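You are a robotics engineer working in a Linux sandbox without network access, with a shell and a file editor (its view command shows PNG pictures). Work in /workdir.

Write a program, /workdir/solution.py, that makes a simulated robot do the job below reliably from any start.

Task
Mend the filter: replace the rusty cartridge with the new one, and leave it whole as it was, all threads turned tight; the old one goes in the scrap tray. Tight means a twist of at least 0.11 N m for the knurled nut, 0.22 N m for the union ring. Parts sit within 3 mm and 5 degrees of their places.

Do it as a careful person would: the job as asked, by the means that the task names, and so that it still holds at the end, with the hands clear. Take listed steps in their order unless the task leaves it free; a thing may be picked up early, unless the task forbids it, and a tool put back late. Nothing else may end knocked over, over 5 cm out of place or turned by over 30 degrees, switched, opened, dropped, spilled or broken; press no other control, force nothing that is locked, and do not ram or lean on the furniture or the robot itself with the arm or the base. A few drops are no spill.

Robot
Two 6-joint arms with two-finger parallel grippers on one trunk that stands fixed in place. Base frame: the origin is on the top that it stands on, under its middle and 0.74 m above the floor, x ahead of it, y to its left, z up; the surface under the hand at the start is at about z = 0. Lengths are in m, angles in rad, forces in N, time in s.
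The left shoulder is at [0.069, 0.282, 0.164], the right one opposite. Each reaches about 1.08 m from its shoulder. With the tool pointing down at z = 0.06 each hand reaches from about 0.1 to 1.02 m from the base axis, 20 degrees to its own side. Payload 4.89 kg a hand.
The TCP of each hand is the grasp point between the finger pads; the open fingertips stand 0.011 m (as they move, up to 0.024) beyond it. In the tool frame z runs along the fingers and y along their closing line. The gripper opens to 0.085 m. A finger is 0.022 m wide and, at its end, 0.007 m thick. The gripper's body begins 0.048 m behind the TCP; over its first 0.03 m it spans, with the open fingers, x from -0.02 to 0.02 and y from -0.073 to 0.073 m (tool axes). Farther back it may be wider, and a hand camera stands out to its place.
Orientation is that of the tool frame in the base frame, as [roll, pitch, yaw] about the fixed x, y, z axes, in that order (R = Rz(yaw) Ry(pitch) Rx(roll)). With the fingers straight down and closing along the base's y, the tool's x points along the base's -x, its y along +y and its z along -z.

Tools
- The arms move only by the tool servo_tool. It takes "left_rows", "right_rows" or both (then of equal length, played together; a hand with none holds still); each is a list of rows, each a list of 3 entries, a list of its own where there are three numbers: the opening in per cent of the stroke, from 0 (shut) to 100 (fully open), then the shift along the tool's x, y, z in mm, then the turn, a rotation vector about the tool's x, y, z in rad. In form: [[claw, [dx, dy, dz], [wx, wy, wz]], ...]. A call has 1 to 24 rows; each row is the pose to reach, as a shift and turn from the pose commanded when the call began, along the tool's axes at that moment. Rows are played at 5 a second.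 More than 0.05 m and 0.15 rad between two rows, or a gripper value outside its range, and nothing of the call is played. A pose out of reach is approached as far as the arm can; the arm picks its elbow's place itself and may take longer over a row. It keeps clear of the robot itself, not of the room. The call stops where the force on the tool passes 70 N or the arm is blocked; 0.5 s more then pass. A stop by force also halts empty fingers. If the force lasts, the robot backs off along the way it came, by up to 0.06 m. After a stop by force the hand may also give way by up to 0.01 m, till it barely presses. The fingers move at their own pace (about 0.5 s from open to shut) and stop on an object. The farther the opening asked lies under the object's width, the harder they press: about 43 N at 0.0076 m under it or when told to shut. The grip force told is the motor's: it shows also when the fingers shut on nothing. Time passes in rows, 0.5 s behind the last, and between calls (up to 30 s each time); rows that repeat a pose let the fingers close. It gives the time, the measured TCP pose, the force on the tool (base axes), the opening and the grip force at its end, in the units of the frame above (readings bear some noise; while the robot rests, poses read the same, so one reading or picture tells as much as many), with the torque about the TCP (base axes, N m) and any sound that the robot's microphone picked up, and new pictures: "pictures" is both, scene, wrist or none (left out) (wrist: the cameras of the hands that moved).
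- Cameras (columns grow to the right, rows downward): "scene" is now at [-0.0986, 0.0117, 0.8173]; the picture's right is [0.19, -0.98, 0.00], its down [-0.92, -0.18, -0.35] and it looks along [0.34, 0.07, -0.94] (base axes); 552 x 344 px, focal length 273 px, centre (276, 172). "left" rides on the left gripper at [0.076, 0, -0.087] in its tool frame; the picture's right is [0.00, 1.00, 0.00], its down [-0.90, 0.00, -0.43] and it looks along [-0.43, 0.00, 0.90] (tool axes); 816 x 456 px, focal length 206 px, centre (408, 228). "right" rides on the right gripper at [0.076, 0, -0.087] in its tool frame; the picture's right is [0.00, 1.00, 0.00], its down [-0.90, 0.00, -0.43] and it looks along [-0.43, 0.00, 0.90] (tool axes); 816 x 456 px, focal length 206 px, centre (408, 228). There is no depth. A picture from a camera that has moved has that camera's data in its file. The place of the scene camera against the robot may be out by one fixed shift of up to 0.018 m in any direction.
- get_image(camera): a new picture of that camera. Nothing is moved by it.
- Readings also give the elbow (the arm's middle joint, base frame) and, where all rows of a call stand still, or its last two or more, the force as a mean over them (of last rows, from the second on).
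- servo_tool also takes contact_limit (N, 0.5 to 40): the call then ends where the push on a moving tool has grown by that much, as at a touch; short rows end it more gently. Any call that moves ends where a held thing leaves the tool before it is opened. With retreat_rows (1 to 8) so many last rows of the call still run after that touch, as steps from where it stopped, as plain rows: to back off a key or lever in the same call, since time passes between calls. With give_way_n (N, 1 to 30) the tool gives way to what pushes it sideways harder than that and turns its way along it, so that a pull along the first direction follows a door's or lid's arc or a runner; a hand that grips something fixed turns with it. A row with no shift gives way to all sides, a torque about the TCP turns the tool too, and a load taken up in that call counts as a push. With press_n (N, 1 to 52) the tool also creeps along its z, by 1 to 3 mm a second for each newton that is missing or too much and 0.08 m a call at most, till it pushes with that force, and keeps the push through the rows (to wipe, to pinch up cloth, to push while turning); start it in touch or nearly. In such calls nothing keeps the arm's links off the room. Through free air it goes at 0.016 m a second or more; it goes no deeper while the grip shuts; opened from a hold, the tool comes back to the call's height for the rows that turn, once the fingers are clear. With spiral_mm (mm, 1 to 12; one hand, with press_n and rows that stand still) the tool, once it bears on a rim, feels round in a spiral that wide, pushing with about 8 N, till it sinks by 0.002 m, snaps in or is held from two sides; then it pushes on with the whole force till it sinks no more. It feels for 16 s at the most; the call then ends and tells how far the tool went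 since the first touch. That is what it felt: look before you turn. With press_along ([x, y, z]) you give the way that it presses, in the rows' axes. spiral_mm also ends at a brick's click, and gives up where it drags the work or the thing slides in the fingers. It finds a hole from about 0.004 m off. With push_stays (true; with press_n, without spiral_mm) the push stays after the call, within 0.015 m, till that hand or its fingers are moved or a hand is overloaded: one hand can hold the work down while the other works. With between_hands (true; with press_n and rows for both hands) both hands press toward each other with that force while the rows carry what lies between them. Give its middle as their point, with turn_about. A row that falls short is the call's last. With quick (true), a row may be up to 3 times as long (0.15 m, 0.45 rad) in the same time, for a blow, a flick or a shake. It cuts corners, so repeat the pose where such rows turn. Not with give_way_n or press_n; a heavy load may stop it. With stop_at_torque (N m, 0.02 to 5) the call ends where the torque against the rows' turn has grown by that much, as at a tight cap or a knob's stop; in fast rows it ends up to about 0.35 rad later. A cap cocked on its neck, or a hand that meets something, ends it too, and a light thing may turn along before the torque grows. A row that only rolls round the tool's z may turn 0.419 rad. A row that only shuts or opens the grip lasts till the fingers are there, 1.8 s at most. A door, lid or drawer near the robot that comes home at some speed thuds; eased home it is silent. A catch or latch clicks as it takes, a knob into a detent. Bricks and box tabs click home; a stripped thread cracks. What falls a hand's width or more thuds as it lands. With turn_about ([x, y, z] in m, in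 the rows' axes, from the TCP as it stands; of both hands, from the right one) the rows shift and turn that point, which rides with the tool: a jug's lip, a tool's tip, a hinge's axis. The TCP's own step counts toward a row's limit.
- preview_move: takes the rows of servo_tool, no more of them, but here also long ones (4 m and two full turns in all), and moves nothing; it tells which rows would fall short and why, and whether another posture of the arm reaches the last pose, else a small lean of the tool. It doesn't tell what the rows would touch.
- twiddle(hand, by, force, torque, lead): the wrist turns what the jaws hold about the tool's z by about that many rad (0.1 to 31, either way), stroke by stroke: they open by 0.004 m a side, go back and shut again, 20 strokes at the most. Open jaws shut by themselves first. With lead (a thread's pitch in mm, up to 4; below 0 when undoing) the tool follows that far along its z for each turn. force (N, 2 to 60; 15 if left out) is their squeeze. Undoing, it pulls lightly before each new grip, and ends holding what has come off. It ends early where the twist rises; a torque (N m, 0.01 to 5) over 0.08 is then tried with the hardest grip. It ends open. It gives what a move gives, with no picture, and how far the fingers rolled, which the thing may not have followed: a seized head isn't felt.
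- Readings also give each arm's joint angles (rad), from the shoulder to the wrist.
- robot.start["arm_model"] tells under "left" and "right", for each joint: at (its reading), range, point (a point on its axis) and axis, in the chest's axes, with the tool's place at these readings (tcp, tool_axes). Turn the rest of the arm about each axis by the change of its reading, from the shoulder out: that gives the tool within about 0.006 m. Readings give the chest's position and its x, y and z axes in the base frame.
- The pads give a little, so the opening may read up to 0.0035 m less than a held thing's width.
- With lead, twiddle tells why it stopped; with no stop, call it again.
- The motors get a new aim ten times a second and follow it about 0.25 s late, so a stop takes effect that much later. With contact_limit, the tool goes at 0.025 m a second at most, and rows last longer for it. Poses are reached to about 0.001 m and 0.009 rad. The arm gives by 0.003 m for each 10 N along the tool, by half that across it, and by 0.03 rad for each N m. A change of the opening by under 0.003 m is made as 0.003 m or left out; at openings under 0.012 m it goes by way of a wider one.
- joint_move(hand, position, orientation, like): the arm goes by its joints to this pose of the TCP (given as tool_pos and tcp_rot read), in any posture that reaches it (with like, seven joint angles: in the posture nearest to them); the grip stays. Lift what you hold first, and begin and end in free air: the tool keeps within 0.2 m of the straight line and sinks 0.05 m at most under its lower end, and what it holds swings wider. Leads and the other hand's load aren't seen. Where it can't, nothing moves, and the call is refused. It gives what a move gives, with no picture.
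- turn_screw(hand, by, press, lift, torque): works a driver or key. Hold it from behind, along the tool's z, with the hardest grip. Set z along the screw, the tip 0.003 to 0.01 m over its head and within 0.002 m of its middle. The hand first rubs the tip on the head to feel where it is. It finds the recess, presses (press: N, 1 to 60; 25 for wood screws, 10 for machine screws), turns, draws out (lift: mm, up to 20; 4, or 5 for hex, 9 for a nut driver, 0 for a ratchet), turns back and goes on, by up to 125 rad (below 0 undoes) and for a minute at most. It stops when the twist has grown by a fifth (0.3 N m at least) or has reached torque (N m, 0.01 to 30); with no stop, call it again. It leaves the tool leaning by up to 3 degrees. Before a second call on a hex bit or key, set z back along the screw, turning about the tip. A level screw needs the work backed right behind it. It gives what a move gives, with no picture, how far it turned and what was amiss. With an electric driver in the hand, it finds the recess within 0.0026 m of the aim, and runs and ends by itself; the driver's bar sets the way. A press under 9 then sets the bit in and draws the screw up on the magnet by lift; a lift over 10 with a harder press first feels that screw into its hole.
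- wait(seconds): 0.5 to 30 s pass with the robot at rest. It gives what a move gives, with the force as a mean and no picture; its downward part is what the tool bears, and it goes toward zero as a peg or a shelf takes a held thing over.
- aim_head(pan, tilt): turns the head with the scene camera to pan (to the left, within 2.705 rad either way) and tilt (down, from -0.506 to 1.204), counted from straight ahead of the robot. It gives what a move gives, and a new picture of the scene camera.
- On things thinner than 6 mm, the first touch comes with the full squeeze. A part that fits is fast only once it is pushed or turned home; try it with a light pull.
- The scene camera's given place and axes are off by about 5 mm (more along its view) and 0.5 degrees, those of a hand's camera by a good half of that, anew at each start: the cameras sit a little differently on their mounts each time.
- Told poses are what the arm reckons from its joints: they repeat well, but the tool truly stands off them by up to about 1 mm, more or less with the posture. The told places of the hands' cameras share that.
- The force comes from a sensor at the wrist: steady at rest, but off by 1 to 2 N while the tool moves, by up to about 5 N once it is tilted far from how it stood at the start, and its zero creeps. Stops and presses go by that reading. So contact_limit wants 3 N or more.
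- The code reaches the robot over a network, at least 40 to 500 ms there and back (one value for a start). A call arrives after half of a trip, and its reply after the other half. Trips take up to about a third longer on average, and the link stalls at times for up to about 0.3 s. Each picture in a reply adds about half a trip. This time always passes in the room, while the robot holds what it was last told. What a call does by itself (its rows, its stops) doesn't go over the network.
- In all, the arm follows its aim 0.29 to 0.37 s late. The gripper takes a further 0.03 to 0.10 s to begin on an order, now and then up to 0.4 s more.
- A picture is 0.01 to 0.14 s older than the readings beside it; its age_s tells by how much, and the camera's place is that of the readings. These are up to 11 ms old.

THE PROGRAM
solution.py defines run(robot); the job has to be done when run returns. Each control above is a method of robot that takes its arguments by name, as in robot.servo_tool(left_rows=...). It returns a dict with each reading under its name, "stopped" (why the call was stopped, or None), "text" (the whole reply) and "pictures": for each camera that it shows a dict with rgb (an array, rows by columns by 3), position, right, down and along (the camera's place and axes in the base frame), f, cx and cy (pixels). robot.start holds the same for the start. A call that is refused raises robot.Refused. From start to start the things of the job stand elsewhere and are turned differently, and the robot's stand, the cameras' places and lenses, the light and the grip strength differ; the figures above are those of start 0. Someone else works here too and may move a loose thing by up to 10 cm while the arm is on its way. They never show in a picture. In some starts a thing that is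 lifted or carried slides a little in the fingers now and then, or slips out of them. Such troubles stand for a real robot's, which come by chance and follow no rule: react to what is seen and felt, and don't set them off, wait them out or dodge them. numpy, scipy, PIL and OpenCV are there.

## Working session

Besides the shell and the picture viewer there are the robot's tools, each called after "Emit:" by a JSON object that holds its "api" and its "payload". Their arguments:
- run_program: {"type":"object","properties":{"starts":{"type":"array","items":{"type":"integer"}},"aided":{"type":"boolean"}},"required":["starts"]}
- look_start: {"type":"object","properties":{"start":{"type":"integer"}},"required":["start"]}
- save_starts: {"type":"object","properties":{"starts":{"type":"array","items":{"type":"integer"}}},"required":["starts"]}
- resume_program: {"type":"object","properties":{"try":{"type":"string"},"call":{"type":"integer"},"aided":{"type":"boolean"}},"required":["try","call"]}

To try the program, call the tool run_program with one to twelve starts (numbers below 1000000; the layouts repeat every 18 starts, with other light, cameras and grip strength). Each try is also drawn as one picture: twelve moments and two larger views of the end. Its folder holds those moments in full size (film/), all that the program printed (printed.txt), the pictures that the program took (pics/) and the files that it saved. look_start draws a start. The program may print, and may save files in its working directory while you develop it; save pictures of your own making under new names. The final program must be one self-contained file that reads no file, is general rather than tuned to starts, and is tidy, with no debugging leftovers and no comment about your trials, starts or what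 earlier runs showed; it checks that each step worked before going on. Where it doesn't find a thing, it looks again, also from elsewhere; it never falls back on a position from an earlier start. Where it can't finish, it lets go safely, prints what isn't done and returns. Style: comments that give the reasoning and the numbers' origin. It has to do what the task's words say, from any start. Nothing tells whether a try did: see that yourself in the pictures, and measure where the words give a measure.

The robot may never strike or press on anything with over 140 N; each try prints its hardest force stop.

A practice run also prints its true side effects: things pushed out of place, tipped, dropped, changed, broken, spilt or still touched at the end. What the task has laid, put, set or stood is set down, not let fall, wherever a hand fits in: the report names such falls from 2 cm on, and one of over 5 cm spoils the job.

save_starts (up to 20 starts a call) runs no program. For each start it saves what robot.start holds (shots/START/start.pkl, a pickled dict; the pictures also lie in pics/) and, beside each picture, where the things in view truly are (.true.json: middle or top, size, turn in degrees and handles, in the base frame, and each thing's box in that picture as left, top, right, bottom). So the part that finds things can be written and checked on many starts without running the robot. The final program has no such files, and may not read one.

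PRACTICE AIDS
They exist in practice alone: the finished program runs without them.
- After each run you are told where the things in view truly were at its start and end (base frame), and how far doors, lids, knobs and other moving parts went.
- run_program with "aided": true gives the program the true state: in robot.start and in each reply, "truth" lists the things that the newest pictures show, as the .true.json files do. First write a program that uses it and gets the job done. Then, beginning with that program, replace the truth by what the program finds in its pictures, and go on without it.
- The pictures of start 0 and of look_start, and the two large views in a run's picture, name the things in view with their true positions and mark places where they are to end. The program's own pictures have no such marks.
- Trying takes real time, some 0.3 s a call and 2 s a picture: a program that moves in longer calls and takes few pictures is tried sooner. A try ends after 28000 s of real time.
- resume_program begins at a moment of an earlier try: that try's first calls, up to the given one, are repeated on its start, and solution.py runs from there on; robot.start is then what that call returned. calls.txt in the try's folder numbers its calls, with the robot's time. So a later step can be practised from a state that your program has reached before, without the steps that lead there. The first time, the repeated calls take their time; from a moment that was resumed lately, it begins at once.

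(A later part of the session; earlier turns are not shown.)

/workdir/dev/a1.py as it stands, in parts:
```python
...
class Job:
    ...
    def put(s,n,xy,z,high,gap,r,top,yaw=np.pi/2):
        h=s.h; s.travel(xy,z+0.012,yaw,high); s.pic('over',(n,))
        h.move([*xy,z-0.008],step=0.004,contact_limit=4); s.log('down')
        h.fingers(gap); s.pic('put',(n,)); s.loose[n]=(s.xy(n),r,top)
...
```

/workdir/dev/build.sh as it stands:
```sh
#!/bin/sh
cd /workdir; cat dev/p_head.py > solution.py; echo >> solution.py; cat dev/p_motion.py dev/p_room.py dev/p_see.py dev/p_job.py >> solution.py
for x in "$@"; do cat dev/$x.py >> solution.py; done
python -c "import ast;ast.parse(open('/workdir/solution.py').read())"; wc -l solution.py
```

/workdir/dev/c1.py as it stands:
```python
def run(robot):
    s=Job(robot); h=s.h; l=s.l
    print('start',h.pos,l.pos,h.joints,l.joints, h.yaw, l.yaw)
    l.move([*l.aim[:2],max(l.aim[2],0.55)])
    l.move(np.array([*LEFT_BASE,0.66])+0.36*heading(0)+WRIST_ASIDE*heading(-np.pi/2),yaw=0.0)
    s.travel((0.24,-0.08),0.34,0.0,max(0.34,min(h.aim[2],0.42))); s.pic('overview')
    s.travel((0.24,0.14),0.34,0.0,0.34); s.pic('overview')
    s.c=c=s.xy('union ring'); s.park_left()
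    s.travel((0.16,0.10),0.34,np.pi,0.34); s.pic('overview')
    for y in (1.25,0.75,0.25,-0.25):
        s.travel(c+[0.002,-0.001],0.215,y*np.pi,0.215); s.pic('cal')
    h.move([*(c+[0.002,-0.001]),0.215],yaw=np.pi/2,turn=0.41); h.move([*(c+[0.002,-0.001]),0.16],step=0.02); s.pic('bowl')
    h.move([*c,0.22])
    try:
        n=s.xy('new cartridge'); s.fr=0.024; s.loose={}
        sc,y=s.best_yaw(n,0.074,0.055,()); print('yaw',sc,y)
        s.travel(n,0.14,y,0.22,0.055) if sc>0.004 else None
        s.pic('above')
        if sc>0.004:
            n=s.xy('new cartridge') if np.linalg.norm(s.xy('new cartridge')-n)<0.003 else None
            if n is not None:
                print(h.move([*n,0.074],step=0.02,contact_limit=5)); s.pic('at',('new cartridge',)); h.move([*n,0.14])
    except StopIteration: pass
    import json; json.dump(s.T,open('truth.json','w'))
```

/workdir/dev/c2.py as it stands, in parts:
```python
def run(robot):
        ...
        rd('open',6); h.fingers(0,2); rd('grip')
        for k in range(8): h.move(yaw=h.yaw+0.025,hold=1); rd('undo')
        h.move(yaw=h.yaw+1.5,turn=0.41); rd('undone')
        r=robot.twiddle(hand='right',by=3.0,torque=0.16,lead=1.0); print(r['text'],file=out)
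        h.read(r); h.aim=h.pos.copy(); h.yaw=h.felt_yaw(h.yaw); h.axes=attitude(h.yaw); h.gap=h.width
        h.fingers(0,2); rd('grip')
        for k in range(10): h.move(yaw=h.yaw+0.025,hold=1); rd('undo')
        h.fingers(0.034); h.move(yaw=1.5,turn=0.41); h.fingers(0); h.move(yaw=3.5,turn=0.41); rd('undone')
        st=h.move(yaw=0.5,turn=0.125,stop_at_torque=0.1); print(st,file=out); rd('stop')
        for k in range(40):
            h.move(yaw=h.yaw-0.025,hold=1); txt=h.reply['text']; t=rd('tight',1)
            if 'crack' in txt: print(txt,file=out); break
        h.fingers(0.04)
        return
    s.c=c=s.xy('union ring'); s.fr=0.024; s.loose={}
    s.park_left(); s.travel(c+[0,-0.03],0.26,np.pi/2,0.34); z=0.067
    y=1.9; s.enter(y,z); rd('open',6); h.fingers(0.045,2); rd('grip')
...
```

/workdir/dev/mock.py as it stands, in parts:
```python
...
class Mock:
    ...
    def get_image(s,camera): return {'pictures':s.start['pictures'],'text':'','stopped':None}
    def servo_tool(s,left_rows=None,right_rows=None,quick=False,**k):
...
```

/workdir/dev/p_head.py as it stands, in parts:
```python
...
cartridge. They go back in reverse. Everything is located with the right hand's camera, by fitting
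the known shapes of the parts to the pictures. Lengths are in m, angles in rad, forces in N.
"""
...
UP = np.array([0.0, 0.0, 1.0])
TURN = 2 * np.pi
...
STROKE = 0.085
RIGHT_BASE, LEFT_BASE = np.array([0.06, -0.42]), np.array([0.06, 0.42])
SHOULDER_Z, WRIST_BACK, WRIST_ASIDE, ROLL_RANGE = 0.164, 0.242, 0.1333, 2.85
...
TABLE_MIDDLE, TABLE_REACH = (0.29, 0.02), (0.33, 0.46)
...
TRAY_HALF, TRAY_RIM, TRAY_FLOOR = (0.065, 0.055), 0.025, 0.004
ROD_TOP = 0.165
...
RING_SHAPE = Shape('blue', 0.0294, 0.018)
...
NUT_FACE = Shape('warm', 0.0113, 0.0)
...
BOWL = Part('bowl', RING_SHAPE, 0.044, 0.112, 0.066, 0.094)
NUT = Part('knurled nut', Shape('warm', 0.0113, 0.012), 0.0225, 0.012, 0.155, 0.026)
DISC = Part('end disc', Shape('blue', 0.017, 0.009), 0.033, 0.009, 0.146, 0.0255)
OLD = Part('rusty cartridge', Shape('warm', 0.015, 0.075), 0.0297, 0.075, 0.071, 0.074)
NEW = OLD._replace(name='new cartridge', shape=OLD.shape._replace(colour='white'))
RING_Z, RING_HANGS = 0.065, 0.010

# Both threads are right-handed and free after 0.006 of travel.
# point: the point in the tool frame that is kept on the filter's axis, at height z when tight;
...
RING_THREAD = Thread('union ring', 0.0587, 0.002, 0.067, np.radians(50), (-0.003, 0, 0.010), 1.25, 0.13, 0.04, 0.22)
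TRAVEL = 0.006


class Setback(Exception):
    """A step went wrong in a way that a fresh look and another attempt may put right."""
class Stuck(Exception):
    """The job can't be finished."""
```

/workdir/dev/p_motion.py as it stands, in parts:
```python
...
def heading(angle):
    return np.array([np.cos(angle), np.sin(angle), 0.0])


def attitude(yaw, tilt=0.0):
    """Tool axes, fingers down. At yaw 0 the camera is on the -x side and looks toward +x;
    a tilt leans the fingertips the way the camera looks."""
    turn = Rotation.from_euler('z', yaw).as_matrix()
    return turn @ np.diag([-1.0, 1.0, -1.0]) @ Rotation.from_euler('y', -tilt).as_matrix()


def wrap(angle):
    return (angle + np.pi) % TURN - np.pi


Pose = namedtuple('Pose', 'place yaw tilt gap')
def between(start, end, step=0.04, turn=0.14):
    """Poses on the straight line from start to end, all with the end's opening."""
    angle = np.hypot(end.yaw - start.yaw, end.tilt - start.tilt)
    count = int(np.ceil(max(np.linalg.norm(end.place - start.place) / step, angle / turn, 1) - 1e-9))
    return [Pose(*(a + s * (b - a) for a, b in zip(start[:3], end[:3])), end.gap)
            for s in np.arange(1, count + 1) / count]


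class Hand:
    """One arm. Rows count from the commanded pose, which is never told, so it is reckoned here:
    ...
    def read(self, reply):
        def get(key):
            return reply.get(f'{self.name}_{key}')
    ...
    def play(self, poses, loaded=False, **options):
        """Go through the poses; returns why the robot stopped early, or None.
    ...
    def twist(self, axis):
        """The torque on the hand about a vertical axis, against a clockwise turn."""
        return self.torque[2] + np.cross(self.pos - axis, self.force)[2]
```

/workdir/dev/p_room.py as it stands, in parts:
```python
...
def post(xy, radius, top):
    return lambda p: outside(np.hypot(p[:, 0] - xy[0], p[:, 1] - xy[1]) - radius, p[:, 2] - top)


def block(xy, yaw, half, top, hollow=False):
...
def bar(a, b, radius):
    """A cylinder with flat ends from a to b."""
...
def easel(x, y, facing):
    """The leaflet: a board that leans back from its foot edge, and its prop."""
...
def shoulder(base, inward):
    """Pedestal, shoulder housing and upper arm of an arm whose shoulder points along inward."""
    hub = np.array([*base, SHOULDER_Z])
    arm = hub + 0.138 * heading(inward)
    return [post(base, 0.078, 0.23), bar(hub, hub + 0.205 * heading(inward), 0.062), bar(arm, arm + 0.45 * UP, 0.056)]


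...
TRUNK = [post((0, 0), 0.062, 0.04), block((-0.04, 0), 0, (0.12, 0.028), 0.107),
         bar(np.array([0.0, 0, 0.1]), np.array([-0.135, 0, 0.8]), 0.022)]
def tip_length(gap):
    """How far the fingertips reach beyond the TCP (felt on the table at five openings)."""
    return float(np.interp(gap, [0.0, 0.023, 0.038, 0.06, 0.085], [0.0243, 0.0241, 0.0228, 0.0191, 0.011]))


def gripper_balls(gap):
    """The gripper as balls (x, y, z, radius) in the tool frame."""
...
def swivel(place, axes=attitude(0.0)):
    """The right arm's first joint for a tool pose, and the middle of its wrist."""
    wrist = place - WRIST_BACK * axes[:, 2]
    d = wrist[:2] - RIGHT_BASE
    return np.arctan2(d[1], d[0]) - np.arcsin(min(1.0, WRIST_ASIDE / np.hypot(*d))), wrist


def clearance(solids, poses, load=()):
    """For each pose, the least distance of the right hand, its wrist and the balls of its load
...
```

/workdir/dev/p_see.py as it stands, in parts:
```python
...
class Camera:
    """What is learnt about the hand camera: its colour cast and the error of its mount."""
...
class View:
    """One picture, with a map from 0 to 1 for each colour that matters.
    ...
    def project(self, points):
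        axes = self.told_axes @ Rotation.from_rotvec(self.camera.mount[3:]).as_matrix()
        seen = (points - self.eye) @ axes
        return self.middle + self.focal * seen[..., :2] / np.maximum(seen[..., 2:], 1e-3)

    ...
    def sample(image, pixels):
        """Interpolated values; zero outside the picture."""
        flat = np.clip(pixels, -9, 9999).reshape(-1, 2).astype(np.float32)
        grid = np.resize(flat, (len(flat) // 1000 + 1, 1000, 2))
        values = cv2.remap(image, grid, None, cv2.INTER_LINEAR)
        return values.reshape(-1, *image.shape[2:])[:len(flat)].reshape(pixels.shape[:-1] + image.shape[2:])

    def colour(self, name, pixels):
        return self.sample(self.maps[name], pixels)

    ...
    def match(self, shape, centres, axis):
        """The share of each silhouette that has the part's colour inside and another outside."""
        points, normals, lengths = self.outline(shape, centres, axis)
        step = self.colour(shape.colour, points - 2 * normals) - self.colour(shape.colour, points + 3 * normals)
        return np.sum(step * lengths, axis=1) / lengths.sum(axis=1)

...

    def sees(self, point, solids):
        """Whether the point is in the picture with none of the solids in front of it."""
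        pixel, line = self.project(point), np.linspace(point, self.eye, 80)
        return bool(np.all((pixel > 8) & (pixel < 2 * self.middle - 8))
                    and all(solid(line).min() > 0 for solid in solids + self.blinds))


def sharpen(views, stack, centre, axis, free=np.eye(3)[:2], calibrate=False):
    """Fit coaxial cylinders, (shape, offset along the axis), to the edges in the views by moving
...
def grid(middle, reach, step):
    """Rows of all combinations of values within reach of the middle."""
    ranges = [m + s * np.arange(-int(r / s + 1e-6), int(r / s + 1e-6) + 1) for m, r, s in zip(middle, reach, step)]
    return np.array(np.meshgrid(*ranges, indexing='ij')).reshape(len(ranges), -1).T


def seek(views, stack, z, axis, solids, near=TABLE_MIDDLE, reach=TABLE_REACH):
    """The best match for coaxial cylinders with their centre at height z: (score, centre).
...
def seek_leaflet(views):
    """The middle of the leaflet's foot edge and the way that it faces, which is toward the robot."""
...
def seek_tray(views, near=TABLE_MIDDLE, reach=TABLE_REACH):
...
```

```bash
cd /workdir && python - <<'EOF'
s=open('dev/p_head.py').read()
a=s.index("# Both threads"); b=s.index("TRAVEL = 0.006")
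s=s[:a]+'''# Both threads are right-handed and come free after the same travel.
# point: the point in the tool frame that is kept on the filter's axis, at height z when tight;
# yaws: the range for the hand, counted from the arm's first joint; sweep: the longest stroke;
# pace, slow, nudge: the turn per row when running, near the seat and when tightening;
# twist: what the task asks. The bowl is in the way of a hand from above, so the ring is taken
# from the arm's own side, steeply enough for camera and fingers to pass over the ports.
Thread = namedtuple('Thread', 'name width pitch z tilt point yaws sweep pace slow nudge twist')
NUT_THREAD = Thread('knurled nut', 0.0225, 0.001, 0.161, 0.0, (0, 0, 0.020), (-ROLL_RANGE, ROLL_RANGE),
                    2 * ROLL_RANGE, 0.41, 0.11, 0.06, 0.11)
RING_THREAD = Thread('union ring', 0.0587, 0.002, 0.067, np.radians(50), (-0.003, 0, 0.010), (-0.5, 1.6),
                     1.25, 0.13, 0.07, 0.04, 0.22)
THREADS = {NUT: NUT_THREAD, BOWL: RING_THREAD}
TRAVEL = 0.006

# Openings, counted from a part's width. The fingers press hardest from 0.0076 under it.
WIDE, AJAR, SHUT = 0.022, 0.014, -0.010
# From this far above its grip the hand clears any of the parts.
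HOVER = 0.06
# Where the hand looks at the table from, as (x, y, yaw), with the fingers above the leaflet's top.
LOOKOUTS = [(0.24, -0.08, 0.0), (0.24, 0.14, 0.0), (0.16, 0.1, np.pi), (0.16, -0.15, np.pi),
            (0.4, -0.2, 0.0), (0.36, 0.0, np.pi / 2), (0.24, 0.22, np.pi / 2), (0.45, 0.2, np.pi)]
LOOKOUT_Z = 0.34
'''+s[b+len("TRAVEL = 0.006\n"):]
open('dev/p_head.py','w').write(s)
EOF
cat > dev/p_job.py <<'EOF'
# ---------------------------------------------------------------- the job

class Bench:
    """What is known of the things on the table, and the ways to look at them and get round them."""

    def __init__(self, robot):
        self.robot, self.hand, self.camera = robot, Hand(robot, 'right'), Camera()
        self.leaflet, self.left_arm = [], []
        self.axis = self.ports = self.tray = self.bare = None
        self.seated = [OLD, DISC, NUT, BOWL]
        self.places = {}    # parts on the table: the middle of the foot, and the way to the top
        self.held = None

    # -- room

    def solids(self, but=None, stack=True):
        solids = TRUNK + self.leaflet + self.left_arm
        if self.tray is not None:
            solids.append(block(self.tray, self.tray[2], TRAY_HALF, TRAY_RIM, hollow=True))
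        if self.axis is not None and stack:
            solids += [block(self.axis, self.ports, (0.058, 0.037), 0.008), post(self.axis, 0.027, 0.072),
                       block(self.axis, self.ports, (0.058, 0.015), 0.048), post(self.axis, 0.003, ROD_TOP)]
            solids += [post(self.axis, part.width / 2 + 0.001, part.seat + part.height)
                       for part in self.seated if part is not but]
        for part, (foot, way) in self.places.items():
            if part is not but:
                solids.append(bar(foot, foot + part.height * way, part.shape.radius))
        return solids

    def load(self):
        """The held part as balls in the tool frame."""
        if self.held is None:
            return []
        radius = self.held.shape.radius
        foot = self.held.grip + (RING_HANGS if self.held is BOWL else 0)
        return [(x, y, z, 0.4 * radius) for z in np.linspace(foot - 0.4 * radius, 0.0, 5)
                for x, y, _ in (0.7 * radius * heading(a) for a in np.arange(6) * np.pi / 3)]

    def in_tray(self, place, margin=0.0):
        return block(self.tray, self.tray[2], TRAY_HALF, 1.0)(place[None])[0] < -margin

    def floor(self, place):
        if self.tray is not None and self.in_tray(place):
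            return TRAY_FLOOR
        return 0.008 if block(self.axis, self.ports, (0.058, 0.037), 1.0)(place[None])[0] < 0 else 0.0

    def best_yaw(self, part, foot):
        """The yaw at which the open hand has most room at a standing part, and a good view of it."""
        place, solids = foot + part.grip * UP, self.solids(but=part)
        yaws = swivel(place)[0] + np.linspace(-ROLL_RANGE, ROLL_RANGE, 31)
        room = np.min([clearance(solids, [Pose(place + rise * UP, yaw, 0.0, part.width + WIDE) for yaw in yaws])
                       for rise in (0, HOVER / 2, HOVER)], axis=0)
        lines = [np.linspace(foot + 0.02 * UP, place + attitude(yaw) @ [0.076, 0, -0.087], 8) for yaw in yaws]
        sight = np.array([min(solid(line).min() for solid in solids) for line in lines])
        best = np.argmax(np.minimum(room, 0.025) + 0.2 * np.minimum(sight, 0.02) - 0.002 * np.abs(yaws - np.pi / 2))
        return yaws[best], room[best]

    def free_spot(self, part):
        """A place to set a part aside: bare table with room round it, and near the filter."""
        spots = self.bare
        solids = self.solids() + [block(self.tray, self.tray[2], TRAY_HALF, TRAY_RIM)]
        # The shoulders swing low over the table, out to 0.22 from their pedestals.
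        solids += [post(base, 0.22, 1.0) for base in (RIGHT_BASE, LEFT_BASE)]
        room = np.min([solid(spots + 0.004 * UP) for solid in solids], axis=0) - part.shape.radius
        merit = np.minimum(room, 0.08) - 0.15 * np.linalg.norm(spots - self.axis, axis=1)
        for index in np.argsort(-merit):
            if room[index] > 0.02 and self.best_yaw(part, spots[index])[1] > 0.015:
                return spots[index]
        raise Stuck(f'there is no room to set the {part.name} down')

    # -- moving

    def go(self, poses, **options):
        """Play poses; returns whether a touch or a twist ended them. Any other stop is a setback."""
        stopped = self.hand.play(poses, **options)
        if self.held and self.hand.width < self.held.width + SHUT / 2:
            part, self.held = self.held, None
            raise Setback(f'the {part.name} has slipped from the fingers')
        if stopped and not options.keys() & {'contact_limit', 'stop_at_torque', 'press_n'}:
            raise Setback(f'the arm was stopped ({stopped})')
        return bool(stopped)

    def move(self, place=None, step=0.03, hold=0, **changes):
        """A straight move. Changes are fields of the pose, or else options of servo_tool."""
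        start = self.hand.pose
        end = start._replace(place=start.place if place is None else place,
                             **{key: changes.pop(key) for key in Pose._fields if key in changes})
        return self.go(between(start, end, step) + [end] * hold, **changes)

    def rise(self, by):
        self.move(self.hand.pose.place + by * UP)

    def settle(self, place):
        """Every move ends up to a millimetre off, anew each time: repeat till the reading agrees."""
        for _ in range(5):
            if np.linalg.norm((place - self.hand.pos)[:2]) < 0.0004 and abs(place[2] - self.hand.pos[2]) < 0.001:
                break
            self.move(place)

    def travel(self, place, yaw, gap=None, least_z=0.0):
        """Go up, across and down with the fingers pointing down, on the lowest way that is clear."""
        gap = self.hand.pose.gap if gap is None else gap
        start, goal = self.hand.pose._replace(gap=gap), Pose(np.array(place, float), yaw, 0.0, gap)
        solids, load = self.solids(), self.load()
        enough = min(0.02, clearance(solids, [start, goal], load).min() - 0.003)
        ways = []
        for z in np.arange(least_z, 0.47, 0.03):
            corners = [start] + [p._replace(place=p.place + max(0, z - p.place[2]) * UP) for p in (start, goal)] + [goal]
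            legs = [(a, b) for a, b in zip(corners, corners[1:]) if np.any(a.place != b.place) or a.yaw != b.yaw]
            room = clearance(solids, [goal] + [p for leg in legs for p in between(*leg, 0.015)], load).min()
            ways.append((min(room, enough), -z, legs))
            if room >= enough:
                break
        # Quick rows cut corners, so each corner is repeated.
        legs = max(ways, key=lambda way: way[:2])[2]
        self.go([p for a, b in legs for p in between(a, b, 0.04, 0.3) + [b]][:-1] or [goal], quick=True)
        if np.linalg.norm(self.hand.pos - goal.place) > 0.015:
            raise Setback('the hand fell short of its goal')

    def fold_left_arm(self, angle):
        """Stand the left upper arm upright, the hand high up and out along the angle."""
        left, start = self.left, self.left.pose
        high = start._replace(place=start.place + max(0, 0.55 - start.place[2]) * UP)
        place = np.array([*LEFT_BASE, 0.66]) + 0.36 * heading(angle) + WRIST_ASIDE * heading(angle - np.pi / 2)
        if left.play(between(start, high) + between(high, high._replace(place=place, yaw=angle))):
            raise Stuck('the left arm is blocked')
        self.left_arm = shoulder(LEFT_BASE, angle - np.pi / 2)

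    def make_room(self):
        """Swing the left shoulder away from the filter and the cartridge, short of the leaflet."""
        work = np.array([self.axis, self.places[NEW][0]]) + SHOULDER_Z * UP
        choices = []
        for angle in np.arange(0, 1.21, 0.1):
            cap = (np.array([*LEFT_BASE, SHOULDER_Z]) + 0.205 * heading(angle - np.pi / 2)
                   + np.array([0.062 * (np.cos(a) * heading(angle) + np.sin(a) * UP) for a in np.arange(0, TURN, 0.5)]))
            if choices and self.leaflet[0](cap).min() < 0.03:
                break
            room = min(solid(work).min() for solid in shoulder(LEFT_BASE, angle - np.pi / 2))
            choices.append((min(room, 0.14) - 0.003 * angle, angle))
        self.fold_left_arm(max(choices)[1])

    # -- looking

    def look(self):
        balls = np.array(gripper_balls(self.hand.width))
        middles = self.hand.pos + balls[:, :3] @ self.hand.rot.T

        def gripper(p):
            return (np.linalg.norm(p[:, None] - middles, axis=2) - balls[:, 3]).min(axis=1)
        return View(self.robot.get_image(camera='right')['pictures']['right'], self.camera,
                    [gripper] + shoulder(RIGHT_BASE, self.hand.joints[0] + np.pi / 2))

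    def lookouts(self):
        """Views from one lookout after the other, leaving out those that the arm has no room at."""
        for x, y, yaw in LOOKOUTS:
            pose = Pose(np.array([x, y, LOOKOUT_Z]), yaw, 0.0, self.hand.pose.gap)
            if clearance(self.solids(), [pose], self.load())[0] > 0.02:
                self.travel(pose.place, yaw, least_z=LOOKOUT_Z)
                yield self.look()

    def survey(self):
        """Find the leaflet, the filter, the tray and the new cartridge, and calibrate the camera."""
        self.left = Hand(self.robot, 'left')
        self.fold_left_arm(0.0)
        views, stack = [], [(RING_SHAPE, 0.0), (NUT_FACE, NUT.seat + NUT.height - RING_Z)]
        for view in self.lookouts():
            views.append(view)
            if len(views) < 2:
                continue
            # Clean matches score 0.8 for the leaflet, and 0.5 for the ring, which the bowl half hides.
            if not self.leaflet:
                score, pose = seek_leaflet(views[-2:])
                self.leaflet = [easel(*pose)] if score > 0.4 else []
            if self.leaflet and self.axis is None:
                score, ring = seek(views[-2:], stack, RING_Z, UP, self.solids())
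                if score > 0.3:
                    self.axis, self.ports = ring * [1, 1, 0], self.see_ports(views, ring)
            if self.axis is not None:
                for seen in views:
                    if self.tray is None:
                        self.see_tray(seen)
                    if NEW not in self.places:
                        self.locate(NEW, seen)
                if self.tray is not None and NEW in self.places:
                    break
        else:
            raise Stuck('the leaflet, the filter, the tray and the new cartridge were not all found')
        spots = grid([*TABLE_MIDDLE, 0], [*TABLE_REACH, 0], [0.02, 0.02, 1])
        around = spots[:, None] + [0.04 * heading(a) for a in np.arange(8) * np.pi / 4]
        self.bare = spots[np.max([view.colour('table', view.project(around)) for view in views], axis=0).min(axis=1) > 0.5]
        self.make_room()
        self.centre_on_filter(stack, RING_Z, (0.215, 0.215), 0.012)

    def see_ports(self, views, ring):
        """The bearing of the red port, whose cap is 0.05 from the axis and 0.035 high."""
        angles = np.arange(0, TURN, 0.05)
        caps = ring * [1, 1, 0] + [0.05 * heading(a) + 0.035 * UP for a in angles]
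        redness = np.prod([view.colour('red', view.project(caps)) + 0.1 for view in views], axis=0)
        return np.angle((redness - redness.min()) ** 2 @ np.exp(1j * angles))

    def centre_on_filter(self, stack, z, heights, reach):
        """Look at the filter from four sides by rolling the hand above it. The camera's errors
        turn with the hand and the filter doesn't, which tells the one from the other."""
        views = []
        for k, yaw in enumerate(swivel(self.axis)[0] + np.array([-0.75, -0.25, 0.25, 0.75]) * np.pi):
            pose = Pose(self.axis + heights[k % 2] * UP, yaw, 0.0, 0.06)
            if clearance(self.solids(stack=False), [pose])[0] > 0.01:
                self.travel(pose.place, yaw, pose.gap)
                views.append(self.look())
        score, centre = seek(views, stack, z, UP, [], self.axis[:2], (reach, reach)) if len(views) > 1 else (0, None)
        if score < 0.2:
            raise Setback('the filter is not seen well from above')
        self.axis = sharpen(views, stack, centre, UP, calibrate=True) * [1, 1, 0]

    def see_tray(self, view, near=False):
        score, pose = seek_tray([view], self.tray[:2], (0.13, 0.13)) if near else seek_tray([view])
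        if score > 0.45:
            self.tray = pose
        return score > 0.45

    def locate(self, part, view, near=None, floor=0.0):
        """Note where a part stands or lies on the table, if the view shows it."""
        shape, solids = part.shape, self.solids(but=part)
        area = (TABLE_MIDDLE, TABLE_REACH) if near is None else (near[:2], (0.13, 0.13))
        clean = 0.65 if part is BOWL else 1.0
        score, centre = seek([view], [(shape, 0.0)], floor + shape.height / 2, UP, solids, *area)
        way = UP
        if score < 0.85 * clean:
            # Standing is likelier, so lying has to match clearly better.
            for angle in np.arange(12) * np.pi / 12:
                lying = seek([view], [(shape, 0.0)], floor + shape.radius, heading(angle), solids, *area)
                if lying[0] - 0.1 > score:
                    score, centre, way = lying[0] - 0.1, lying[1], heading(angle)
        if score < 0.5 * clean:
            return False
        if self.floor(centre) > floor:
            return self.locate(part, view, centre, self.floor(centre))
        centre = sharpen([view], [(shape, 0.0)], centre, way)
        if part is BOWL and way is not UP:
            way = max((way, -way), key=lambda w: view.streaks(centre + 0.03 * w, centre + 0.09 * w, BOWL.width / 2))
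        self.places[part] = (centre - way * shape.height / 2, way)
        return True

    def on_filter(self, part, view):
        """Whether a part is seen on the filter, at its seat or up to a thread's travel above it."""
        shape, z = {NUT: (NUT_FACE, NUT.seat + NUT.height), BOWL: (RING_SHAPE, RING_Z)}.get(
            part, (part.shape, part.seat + part.height / 2))
        centres = grid(self.axis + (z + TRAVEL / 2) * UP, [0.001, 0.001, TRAVEL], [0.001] * 3)
        return view.match(shape, centres, UP).max() > 0.35

    def find(self, parts):
        """Look for loose parts, from above the filter first and then from the lookouts."""
        wanted = list(parts)
        self.travel(self.axis + 0.24 * UP, np.pi / 2, 0.06, least_z=0.24)
        view = self.look()
        for part in parts:
            if part not in self.places and self.on_filter(part, view):
                self.seated.append(part)
                wanted.remove(part)
        views = self.lookouts()
        while view:
            wanted = [part for part in wanted if not self.locate(part, view)]
            view = wanted and next(views, None)
        if wanted:
            raise Stuck(f'the {wanted[0].name} is nowhere to be seen')


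class Job(Bench):
    """The handling of the parts and the threads."""

    def __init__(self, robot):
        super().__init__(robot)
        self.undone = {NUT_THREAD.name: 0.0, RING_THREAD.name: 0.0}    # turns from tight
        self.bias = {}      # how far off each part is seen when it stands right under the hand
        self.rest = None    # vertical force and twist on the open hand at a thread

    # -- parts

    def grip(self, part):
        self.move(gap=part.width + SHUT, hold=1, loaded=True)
        if abs(self.hand.width - part.width) > 0.004:
            raise Setback(f'the fingers did not close on the {part.name}')
        self.held = part
        self.places.pop(part, None)

    def release(self, part):
        self.held = None
        self.move(gap=part.width + WIDE, hold=1)

    def unmoved(self, part, within):
        """Look at a part again, for someone may have moved it while the hand was on its way."""
        foot = self.places.pop(part)[0]
        if not self.locate(part, self.look(), foot, foot[2]):
            return False
        return self.places[part][1] is UP and np.linalg.norm(self.places[part][0] - foot) < within

    def fetch(self, part):
        """Take a part from the table, upright and in the middle of the fingers."""
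        for _ in range(8):
            if part not in self.places:
                raise Setback(f'the {part.name} is not where it was')
            foot, way = self.places[part]
            if way is not UP:
                self.stand_up(part)
                continue
            self.travel(foot + (part.grip + HOVER) * UP, self.best_yaw(part, foot)[0], part.width + WIDE)
            if not self.unmoved(part, 0.01):
                continue
            touched = self.move(self.places[part][0] + part.grip * UP, step=0.02, contact_limit=5)
            if self.unmoved(part, 0.004) and not touched:
                self.settle(self.places[part][0] + part.grip * UP - self.hand.rot @ self.bias.get(part, np.zeros(3)))
                self.grip(part)
                return
            self.rise(HOVER)
        raise Setback(f'the {part.name} could not be taken')

    def stand_up(self, part):
        """Take a lying part with the hand leaning one way, and set it down leaning the other way."""
        foot, way = self.places[part]
        gap, along, choices = part.width + WIDE, 0.6 * part.height, []
        ends = [(foot, way)] + ([] if part is BOWL else [(foot + part.height * way, -way)])
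        for end, toward in ends:
            for turn, tilt in ((0, -np.pi / 4), (np.pi, np.pi / 4)):
                point = end + along * toward
                first = swivel(point)[0]
                yaw = first + wrap(np.arctan2(toward[1], toward[0]) + turn - first)
                # The part lies 0.008 inside the fingertips, whose lower corner stays off the table.
                fingers = attitude(yaw, tilt)[:, 2]
                place = point - (tip_length(part.width) - 0.008) * fingers
                place += max(0, self.floor(point) + 0.016 - point[2]) * UP
                in_hand = (point - place) @ attitude(yaw, tilt)
                stand = point * [1, 1, 0] + (self.floor(point) + along) * UP
                poses = [Pose(place, yaw, tilt, gap), Pose(stand - attitude(yaw, -tilt) @ in_hand, yaw, -tilt, gap)]
                room = clearance(self.solids(but=part), poses + [p._replace(place=p.place + 0.1 * UP) for p in poses])
                choices.append((min(room.min(), 0.03) - 0.02 * max(0, abs(yaw - first) - 1.6), poses, stand))
        _, (take, put), stand = max(choices, key=lambda choice: choice[0])
        self.travel(take.place + 0.1 * UP, take.yaw, gap)
        self.move(tilt=take.tilt)
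        self.move(take.place + 0.04 * UP)
        self.move(take.place, step=0.01, contact_limit=5)
        self.grip(part)
        self.rise(0.1)
        self.move(put.place + 0.03 * UP + part.grip * UP / 2, tilt=put.tilt)
        self.move(put.place - 0.01 * UP, step=0.004, contact_limit=4)
        self.release(part)
        self.move(self.hand.pose.place - 0.04 * attitude(put.yaw, put.tilt)[:, 2] + 0.05 * UP)
        self.move(stand * [1, 1, 0] + (part.grip + HOVER + 0.02) * UP, tilt=0.0)
        self.locate(part, self.look(), stand)

    def lower(self, part, foot):
        """Lower the held part till it stands. It may have slid down in the fingers, so go by touch."""
        if not self.move(foot + (part.grip - 0.008) * UP, step=0.004, contact_limit=4):
            raise Setback(f'the {part.name} did not meet the table')
        return self.hand.pos[2] - part.grip - foot[2] < 0.018

    def carry(self, part, foot):
        self.travel(foot + (part.grip + 0.045) * UP, self.best_yaw(part, foot)[0])

    def leave_standing(self, part, foot):
        foot = np.array([*self.hand.pos[:2], foot[2]])
        self.release(part)
        view = self.look()
        self.rise(HOVER + 0.02)
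        if not self.locate(part, view, foot, foot[2]):
            raise Setback(f'the {part.name} is not where it was set down')
        # It stands where it was held, so the difference is the camera's. Taken up the same way,
        # it will sit in the fingers as it did when it came off the rod.
        off = self.places[part][0] - foot
        if np.linalg.norm(off) < 0.0025:
            self.bias[part] = off @ self.hand.rot

    def set_aside(self, part):
        for _ in range(3):
            foot = self.free_spot(part)
            self.carry(part, foot)
            if self.lower(part, foot):
                return self.leave_standing(part, foot)
            self.rise(0.03)
            self.bare = self.bare[np.linalg.norm(self.bare - foot, axis=1) > 0.06]
        raise Stuck(f'the {part.name} can not be set down')

    def scrap(self):
        """Stand the rusty cartridge in the tray, where it is least in the way of turning the ring."""
        def merit(foot):
            return (self.sector(RING_THREAD, [post(foot, OLD.shape.radius, OLD.height + TRAY_FLOOR)])[0]
                    + 20 * min(self.best_yaw(OLD, foot)[1], 0.015) - np.linalg.norm(foot[:2] - self.tray[:2]))

        def over_tray(foot):
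            if not self.see_tray(self.look(), near=True):
                self.rise(0.05)
                if not any(self.see_tray(view) for view in self.lookouts()):
                    raise Stuck('the tray is nowhere to be seen')
                return False
            return self.in_tray(foot, OLD.shape.radius + 0.006)

        for _ in range(5):
            turn = Rotation.from_euler('z', self.tray[2]).as_matrix()
            foot = max([*self.tray[:2], TRAY_FLOOR] + grid([0, 0, 0], [0.033, 0.023, 0], [0.033, 0.023, 1]) @ turn.T,
                       key=merit)
            self.carry(OLD, foot)
            # The tray is loose too: see that it is still there before lowering and before letting go.
            if over_tray(foot):
                if self.lower(OLD, foot) and over_tray(foot):
                    return self.leave_standing(OLD, foot)
                self.rise(0.05)
        raise Setback('the rusty cartridge could not be set in the tray')

    def over_rod(self, part):
        """The TCP's place at which the held part's lowest point is well above the rod and the nut."""
        return self.axis + (ROD_TOP + 0.022 + part.grip + (RING_HANGS if part is BOWL else 0)) * UP

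    def lift_off(self, part):
        if part is not NUT:
            seat = self.axis + (part.seat + part.grip) * UP
            self.travel(self.axis + (part.seat + part.height + 0.05) * UP,
                        self.best_yaw(part, self.axis + part.seat * UP)[0], part.width + WIDE)
            if self.move(seat, step=0.02, contact_limit=5):
                raise Setback(f'the fingers met something at the {part.name}')
            self.settle(seat)
        self.grip(part)
        if self.move(self.hand.pose.place + 0.016 * UP, step=0.004, contact_limit=12, loaded=True):
            self.release(part)
            raise Setback(f'the {part.name} is still fast')
        self.seated.remove(part)
        self.move(self.over_rod(part), step=0.02)

    def slide(self, part, before=0.0):
        """How far below its usual place the held part is seen, counted from before."""
        hangs = part.grip - part.shape.height / 2 + (RING_HANGS if part is BOWL else 0)
        view = self.look()
        centres = self.hand.pos - np.arange(-0.005, 0.025, 0.001)[:, None] * UP - hangs * UP
        centre = sharpen([view], [(part.shape, 0.0)], centres[view.match(part.shape, centres, UP).argmax()], UP, UP[None])
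        return self.hand.pos[2] - hangs - centre[2] - before

    def put_on(self, part):
        """Bring a part from the table down over the rod; returns how far it has slid in the fingers."""
        self.fetch(part)
        # The ring drops onto the bowl's flange only once that is lifted.
        before = self.slide(part) + (RING_HANGS if part is BOWL else 0)
        self.rise(0.03)
        yaw = self.sector(NUT_THREAD)[2] if part is NUT else self.best_yaw(part, self.axis + part.seat * UP)[0]
        self.travel(self.over_rod(part), yaw)
        slid = self.slide(part, before)
        # The nut comes to rest on the start of its thread, 0.004 down the rod's chamfered end.
        seat = self.axis + (part.seat + part.grip + slid + (TRAVEL if part is NUT else 0)) * UP
        self.settle(self.over_rod(part) + (slid - 0.012) * UP)
        for attempt in range(3):
            if attempt:
                self.go([self.hand.pose] * 2, loaded=True, press_n=6, spiral_mm=2 + attempt)
            self.move(np.array([*self.hand.pose.place[:2], seat[2] - 0.006]), step=0.0025 if part is NUT else 0.004,
                      contact_limit=4 if part in (NUT, DISC) else 8, loaded=True)
            if self.hand.pos[2] < seat[2] + 0.0028:
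                self.held = None
                self.seated.append(part)
                return slid
        self.move(self.over_rod(part) + slid * UP, step=0.02)
        raise Setback(f'the {part.name} does not go down to its seat')

    # -- threads

    def on_thread(self, thread, yaw, z, gap, back=0.0):
        place = self.axis + z * UP - attitude(yaw, thread.tilt) @ thread.point - back * heading(yaw)
        return Pose(place, yaw, thread.tilt, gap)

    def way_in(self, thread, yaw, z):
        """Poses from above down to a thread. At the ring the open fingers come down astride the bowl,
        a little drawn back so that the gripper's body passes its top."""
        if thread.tilt == 0:
            return [self.on_thread(thread, yaw, z + rise, thread.width + WIDE) for rise in (0.03, 0.0)]
        return [self.on_thread(thread, yaw, height, STROKE, back) for height, back in ((0.25, 0.02), (0.13, 0.02), (z, 0))]

    def sector(self, thread, extra=()):
        """The longest and roomiest range of yaw for strokes on a thread: (merit, low, high)."""
        yaws = swivel(self.axis)[0] + np.linspace(*thread.yaws, 37)
        poses = [pose for yaw in yaws for pose in self.way_in(thread, yaw, thread.z)]
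        room = clearance(self.solids(stack=False) + list(extra), poses).reshape(len(yaws), -1).min(axis=1)
        return max([(yaws[j] - yaws[i] + 10 * min(room[i:j + 1].min(), 0.035), yaws[i], yaws[j])
                    for j in range(len(yaws)) for i in range(j)
                    if 0.55 < yaws[j] - yaws[i] < thread.sweep + 1e-6 and room[i:j + 1].min() > 0.01],
                   default=(0.0, None, None))

    def level(self, thread):
        return thread.z + np.clip(self.undone[thread.name] * thread.pitch, 0, TRAVEL)

    def approach(self, thread, yaw):
        if yaw is None:
            raise Stuck(f'there is no room to turn the {thread.name}')
        above, *poses = self.way_in(thread, yaw, self.level(thread))
        self.travel(above.place, yaw, above.gap)
        self.move(tilt=thread.tilt)
        for pose in poses:
            if self.move(pose.place, step=0.02, contact_limit=8):
                raise Setback(f'the hand met something on its way to the {thread.name}')

    def withdraw(self):
        """Open the hand and take it up and away from wherever it is."""
        pose = self.hand.pose
        self.move(gap=STROKE if pose.tilt else min(STROKE, self.hand.width + AJAR), hold=1)
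        if pose.tilt:
            self.move(pose.place + 0.063 * UP - 0.02 * np.sign(pose.tilt) * heading(pose.yaw))
        self.move(np.array([*self.hand.pose.place[:2], max(0.25, self.hand.pose.place[2])]))
        self.move(tilt=0.0)

    def stroke(self, thread, yaw, z, pace, gap=None, **options):
        """Swing the hand about the filter's axis to a yaw, while its point there goes to height z."""
        start = self.hand.pose
        from_z = (start.place + attitude(start.yaw, thread.tilt) @ thread.point)[2]
        count = max(1, int(np.ceil(abs(yaw - start.yaw) / pace - 1e-9)))
        poses = [self.on_thread(thread, start.yaw + s * (yaw - start.yaw), from_z + s * (z - from_z), gap or start.gap)
                 for s in np.arange(1, count + 1) / count]
        return self.go([start._replace(gap=gap)] + poses if gap else poses, loaded=not gap, **options)

    def regrip(self, thread, yaw):
        self.stroke(thread, yaw, self.level(thread), thread.pace, gap=thread.width + AJAR)
        self.move(hold=1)
        self.rest = self.hand.force[2], self.hand.twist(self.axis)
        self.move(gap=thread.width + SHUT, hold=1, loaded=True)
        if abs(self.hand.width - thread.width) > 0.004:
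            raise Setback(f'the fingers did not close on the {thread.name}')

    def is_fast(self):
        """A light pull: the arm gives 0.003 for 10 N, so a thread that holds answers with about 9 N."""
        place = self.hand.pose.place
        self.move(place + 0.0035 * UP, hold=3, loaded=True)
        fast = self.hand.force[2] - self.rest[0] < -3.5
        self.move(place, loaded=True)
        return fast

    def undo(self, thread):
        """Turn anticlockwise till the thread lets go; ends with the fingers shut on it."""
        _, low, high = self.sector(thread)
        self.approach(thread, low)
        full = TRAVEL / thread.pitch
        while self.undone[thread.name] < full + 3:
            self.regrip(thread, low)
            self.undone[thread.name] += (high - low) / TURN
            self.stroke(thread, high, self.level(thread), thread.pace)
            if self.undone[thread.name] > full - 0.1 and not self.is_fast():
                self.undone[thread.name] = full
                return
        raise Stuck(f'the {thread.name} does not come free')

    def torque_up(self, thread, yaw):
        """Tighten in small steps from a fresh grip. The readings chatter and the pads creep,
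        so it counts as tight once two readings have shown well over what the task asks."""
        self.regrip(thread, yaw)
        hits = 0
        for _ in range(12):
            self.stroke(thread, self.hand.pose.yaw - thread.nudge, self.level(thread), thread.nudge)
            hits += self.hand.twist(self.axis) - self.rest[1] > 1.65 * thread.twist
            if hits == 2:
                return True
        return False

    def do_up(self, thread, held_as=None):
        """Turn clockwise till tight; returns whether that came where the thread should end.
        held_as: the thread with the point at which the fingers already hold it."""
        _, low, high = self.sector(thread)
        name, full, starts = thread.name, TRAVEL / thread.pitch, 0
        self.undone[name] = full
        if not held_as:
            self.approach(thread, high)
        for _ in range(int((full + 8) * TURN / (high - low))):
            if not held_as:
                self.regrip(thread, high)
            # A stop takes effect 0.3 s late, so the seat is neared slowly.
            pace = thread.pace if self.undone[name] - (high - low) / TURN > 0.6 else thread.slow
            end = max(low, high - 24 * pace)
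            # Until the thread has taken, the hand leads by a millimetre to keep it pressed on.
            z = max(thread.z, self.level(thread) - thread.pitch * (high - end) / TURN - 0.001 * (starts >= 0))
            stopped = self.stroke(held_as or thread, end, z, pace, stop_at_torque=1.2 * thread.twist)
            self.undone[name] -= (high - self.hand.pose.yaw) / TURN
            if starts >= 0 and self.undone[name] < full - 0.75 and not held_as:
                starts = -1 if self.is_fast() else starts + 1
                if starts > 0:
                    self.undone[name] = full
                if starts > 2:
                    return False
            held_as = None
            if stopped and self.torque_up(thread, high):
                # Tight while still more than 0.002 short of its seat means cross-threaded.
                return self.undone[name] * thread.pitch < 0.002
        return False

    # -- steps

    def remove(self, part):
        if part in self.seated:
            if part is BOWL:
                if self.sector(RING_THREAD)[1] is None and NEW in self.places:
                    self.fetch(NEW)
                    self.rise(0.03)
                    self.set_aside(NEW)
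                self.undo(RING_THREAD)
                self.withdraw()
            if part is NUT:
                disc = DISC.seat + DISC.height / 2
                face = NUT.seat + NUT.height + self.level(NUT_THREAD) - NUT_THREAD.z
                self.centre_on_filter([(DISC.shape, 0.0), (NUT_FACE, face - disc)], disc, (0.215, 0.195), 0.004)
                self.undo(NUT_THREAD)
            self.lift_off(part)
        elif part is OLD and not self.in_tray(self.places[OLD][0] + OLD.height / 2 * self.places[OLD][1], 0.01):
            self.fetch(OLD)
            self.rise(0.03)
        if self.held is OLD:
            self.scrap()
        elif self.held:
            self.set_aside(part)

    def install(self, part):
        held_as = None
        if part not in self.seated:
            slid = self.put_on(part)
            if part is NUT:
                off = (self.axis - self.hand.pos) @ self.hand.rot
                held_as = NUT_THREAD._replace(point=(0, 0, NUT_THREAD.point[2] + slid))
            else:
                self.withdraw()
        if part is BOWL:
            self.see_scrap()
        if part in THREADS:
            tight = self.do_up(THREADS[part], held_as)
            self.withdraw()
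            if not tight:
                self.remove(part)
                raise Setback(f'the {THREADS[part].name} did not run down its thread')
        self.travel(self.axis + 0.24 * UP, np.pi / 2, 0.06)
        if not self.on_filter(part, self.look()):
            self.seated.remove(part)
            raise Setback(f'the {part.name} is not seen on the filter')

    def see_scrap(self):
        """Look again at the tray and the rusty cartridge, which may have been moved."""
        for view in self.lookouts():
            if self.see_tray(view) and self.locate(OLD, view, self.tray, TRAY_FLOOR):
                return
        self.find([OLD])

    def finish(self):
        self.see_scrap()
        self.remove(OLD)
        self.withdraw()

    def recover(self):
        """Get the hand free and clear, then look for all that is loose: what falls may knock things."""
        if self.held:
            self.move(self.hand.pose.place + 0.03 * UP, tilt=0.0)
            self.set_aside(self.held)
        self.withdraw()
        if self.bare is not None:
            self.find([part for part in (BOWL, OLD, NEW, DISC, NUT) if part not in self.seated])

    def attempt(self, step, *parts):
        upset = False
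        for _ in range(6):
            try:
                if upset:
                    self.recover()
                return step(*parts)
            except Setback as setback:
                print(f'Setback: {setback}.')
                upset = True
        raise Stuck('too many setbacks')

    def let_go(self):
        """Leave things safe: a held part is set down before the fingers open."""
        if self.held:
            try:
                self.set_aside(self.held)
            except (Setback, Stuck):
                if self.held:
                    self.move(np.array([*self.hand.pos[:2], self.held.grip - 0.008]), step=0.004, contact_limit=4)
        self.held = None
        self.withdraw()


def run(robot):
    job = Job(robot)
    steps = [('find the things on the table', job.survey)]
    steps += [(f'take off the {part.name}', job.remove, part) for part in (BOWL, NUT, DISC, OLD)]
    steps += [(f'fit the {part.name}', job.install, part) for part in (NEW, DISC, NUT, BOWL)]
    steps += [('see that the rusty cartridge is in the tray', job.finish)]
    for index, (text, *step) in enumerate(steps):
        try:
            job.attempt(*step)
        except (Stuck, robot.Refused) as reason:
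            print(f'Giving up: {reason}. Not done: ' + '; '.join(left[0] for left in steps[index:]) + '.')
            try:
                job.let_go()
            except (Setback, robot.Refused) as trouble:
                print(f'The hand could not be taken clear: {trouble}.')
            return
        print(f'Done: {text}.')
EOF
python - <<'EOF'
s=open('/workdir/dev/p_see.py').read()
s=s.replace('''    def sees(self, point''','''    def streaks(self, start, end, radius):
        """How much the brightness varies across a lying cylinder: all that shows of clear plastic."""
        side = np.cross(end - start, UP) / np.linalg.norm(end - start)
        lines = np.linspace(start, end, 12)[:, None] + np.linspace(-1.2, 1.2, 25)[:, None] * radius * side
        grey = self.sample(self.rgb, self.project(lines)).mean(axis=2)
        return np.median(np.abs(np.diff(grey, axis=1)).sum(axis=1))

    def sees(self, point''')
open('/workdir/dev/p_see.py','w').write(s)
s=open('/workdir/dev/p_job.py').read()
s=s.replace("                off = (self.axis - self.hand.pos) @ self.hand.rot\n","")
open('/workdir/dev/p_job.py','w').write(s)
EOF
dev/build.sh; cat dev/mock.py
```

```text
1203 solution.py
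import sys,pickle,json,copy,numpy as np; sys.path.insert(0,'/workdir')
from scipy.spatial.transform import Rotation as Rot
import solution as S
class Mock:
    class Refused(Exception): pass
    def __init__(s,st):
        s.start=pickle.load(open(f'/workdir/shots/{st}/start.pkl','rb')); s.start['truth']=json.load(open(f'/workdir/shots/{st}/pics/000_scene.true.json'))['things']
        s.r=copy.deepcopy(s.start); s.r['text']=''; s.n=0
    def get_image(s,camera): return {'pictures':s.start['pictures'],'text':'','stopped':None}
    def servo_tool(s,left_rows=None,right_rows=None,quick=False,**k):
        n='left' if left_rows else 'right'; rows=left_rows or right_rows; assert 1<=len(rows)<=24
        lp,lw=np.zeros(3),np.zeros(3)
        for c,p,w in rows:
            assert 0<=c<=100
            d=(Rot.from_rotvec(lw).inv()*Rot.from_rotvec(w)).as_rotvec(); lim=0.45 if quick else 0.419 if np.hypot(*d[:2])<1e-6 else 0.15
            assert np.linalg.norm(d)<=lim and np.linalg.norm(np.array(p)-lp)<=(150 if quick else 50),(d,p,lp)
            lp,lw=np.array(p),np.array(w)
        R=Rot.from_euler('xyz',s.r[n+'_tcp_rot']); s.r=dict(s.r)
        s.r[n+'_tool_pos']=list(s.r[n+'_tool_pos']+R.apply(lp/1000)); s.r[n+'_tcp_rot']=list((R*Rot.from_rotvec(lw)).as_euler('xyz')); s.r[n+'_grip_width']=c*0.00085
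        s.r['time']+=0.2*len(rows)+0.8; s.n+=1
        return s.r
if __name__=='__main__':
    m=Mock(int(sys.argv[1])); S.run(m); print(m.n,m.r['time'])
```

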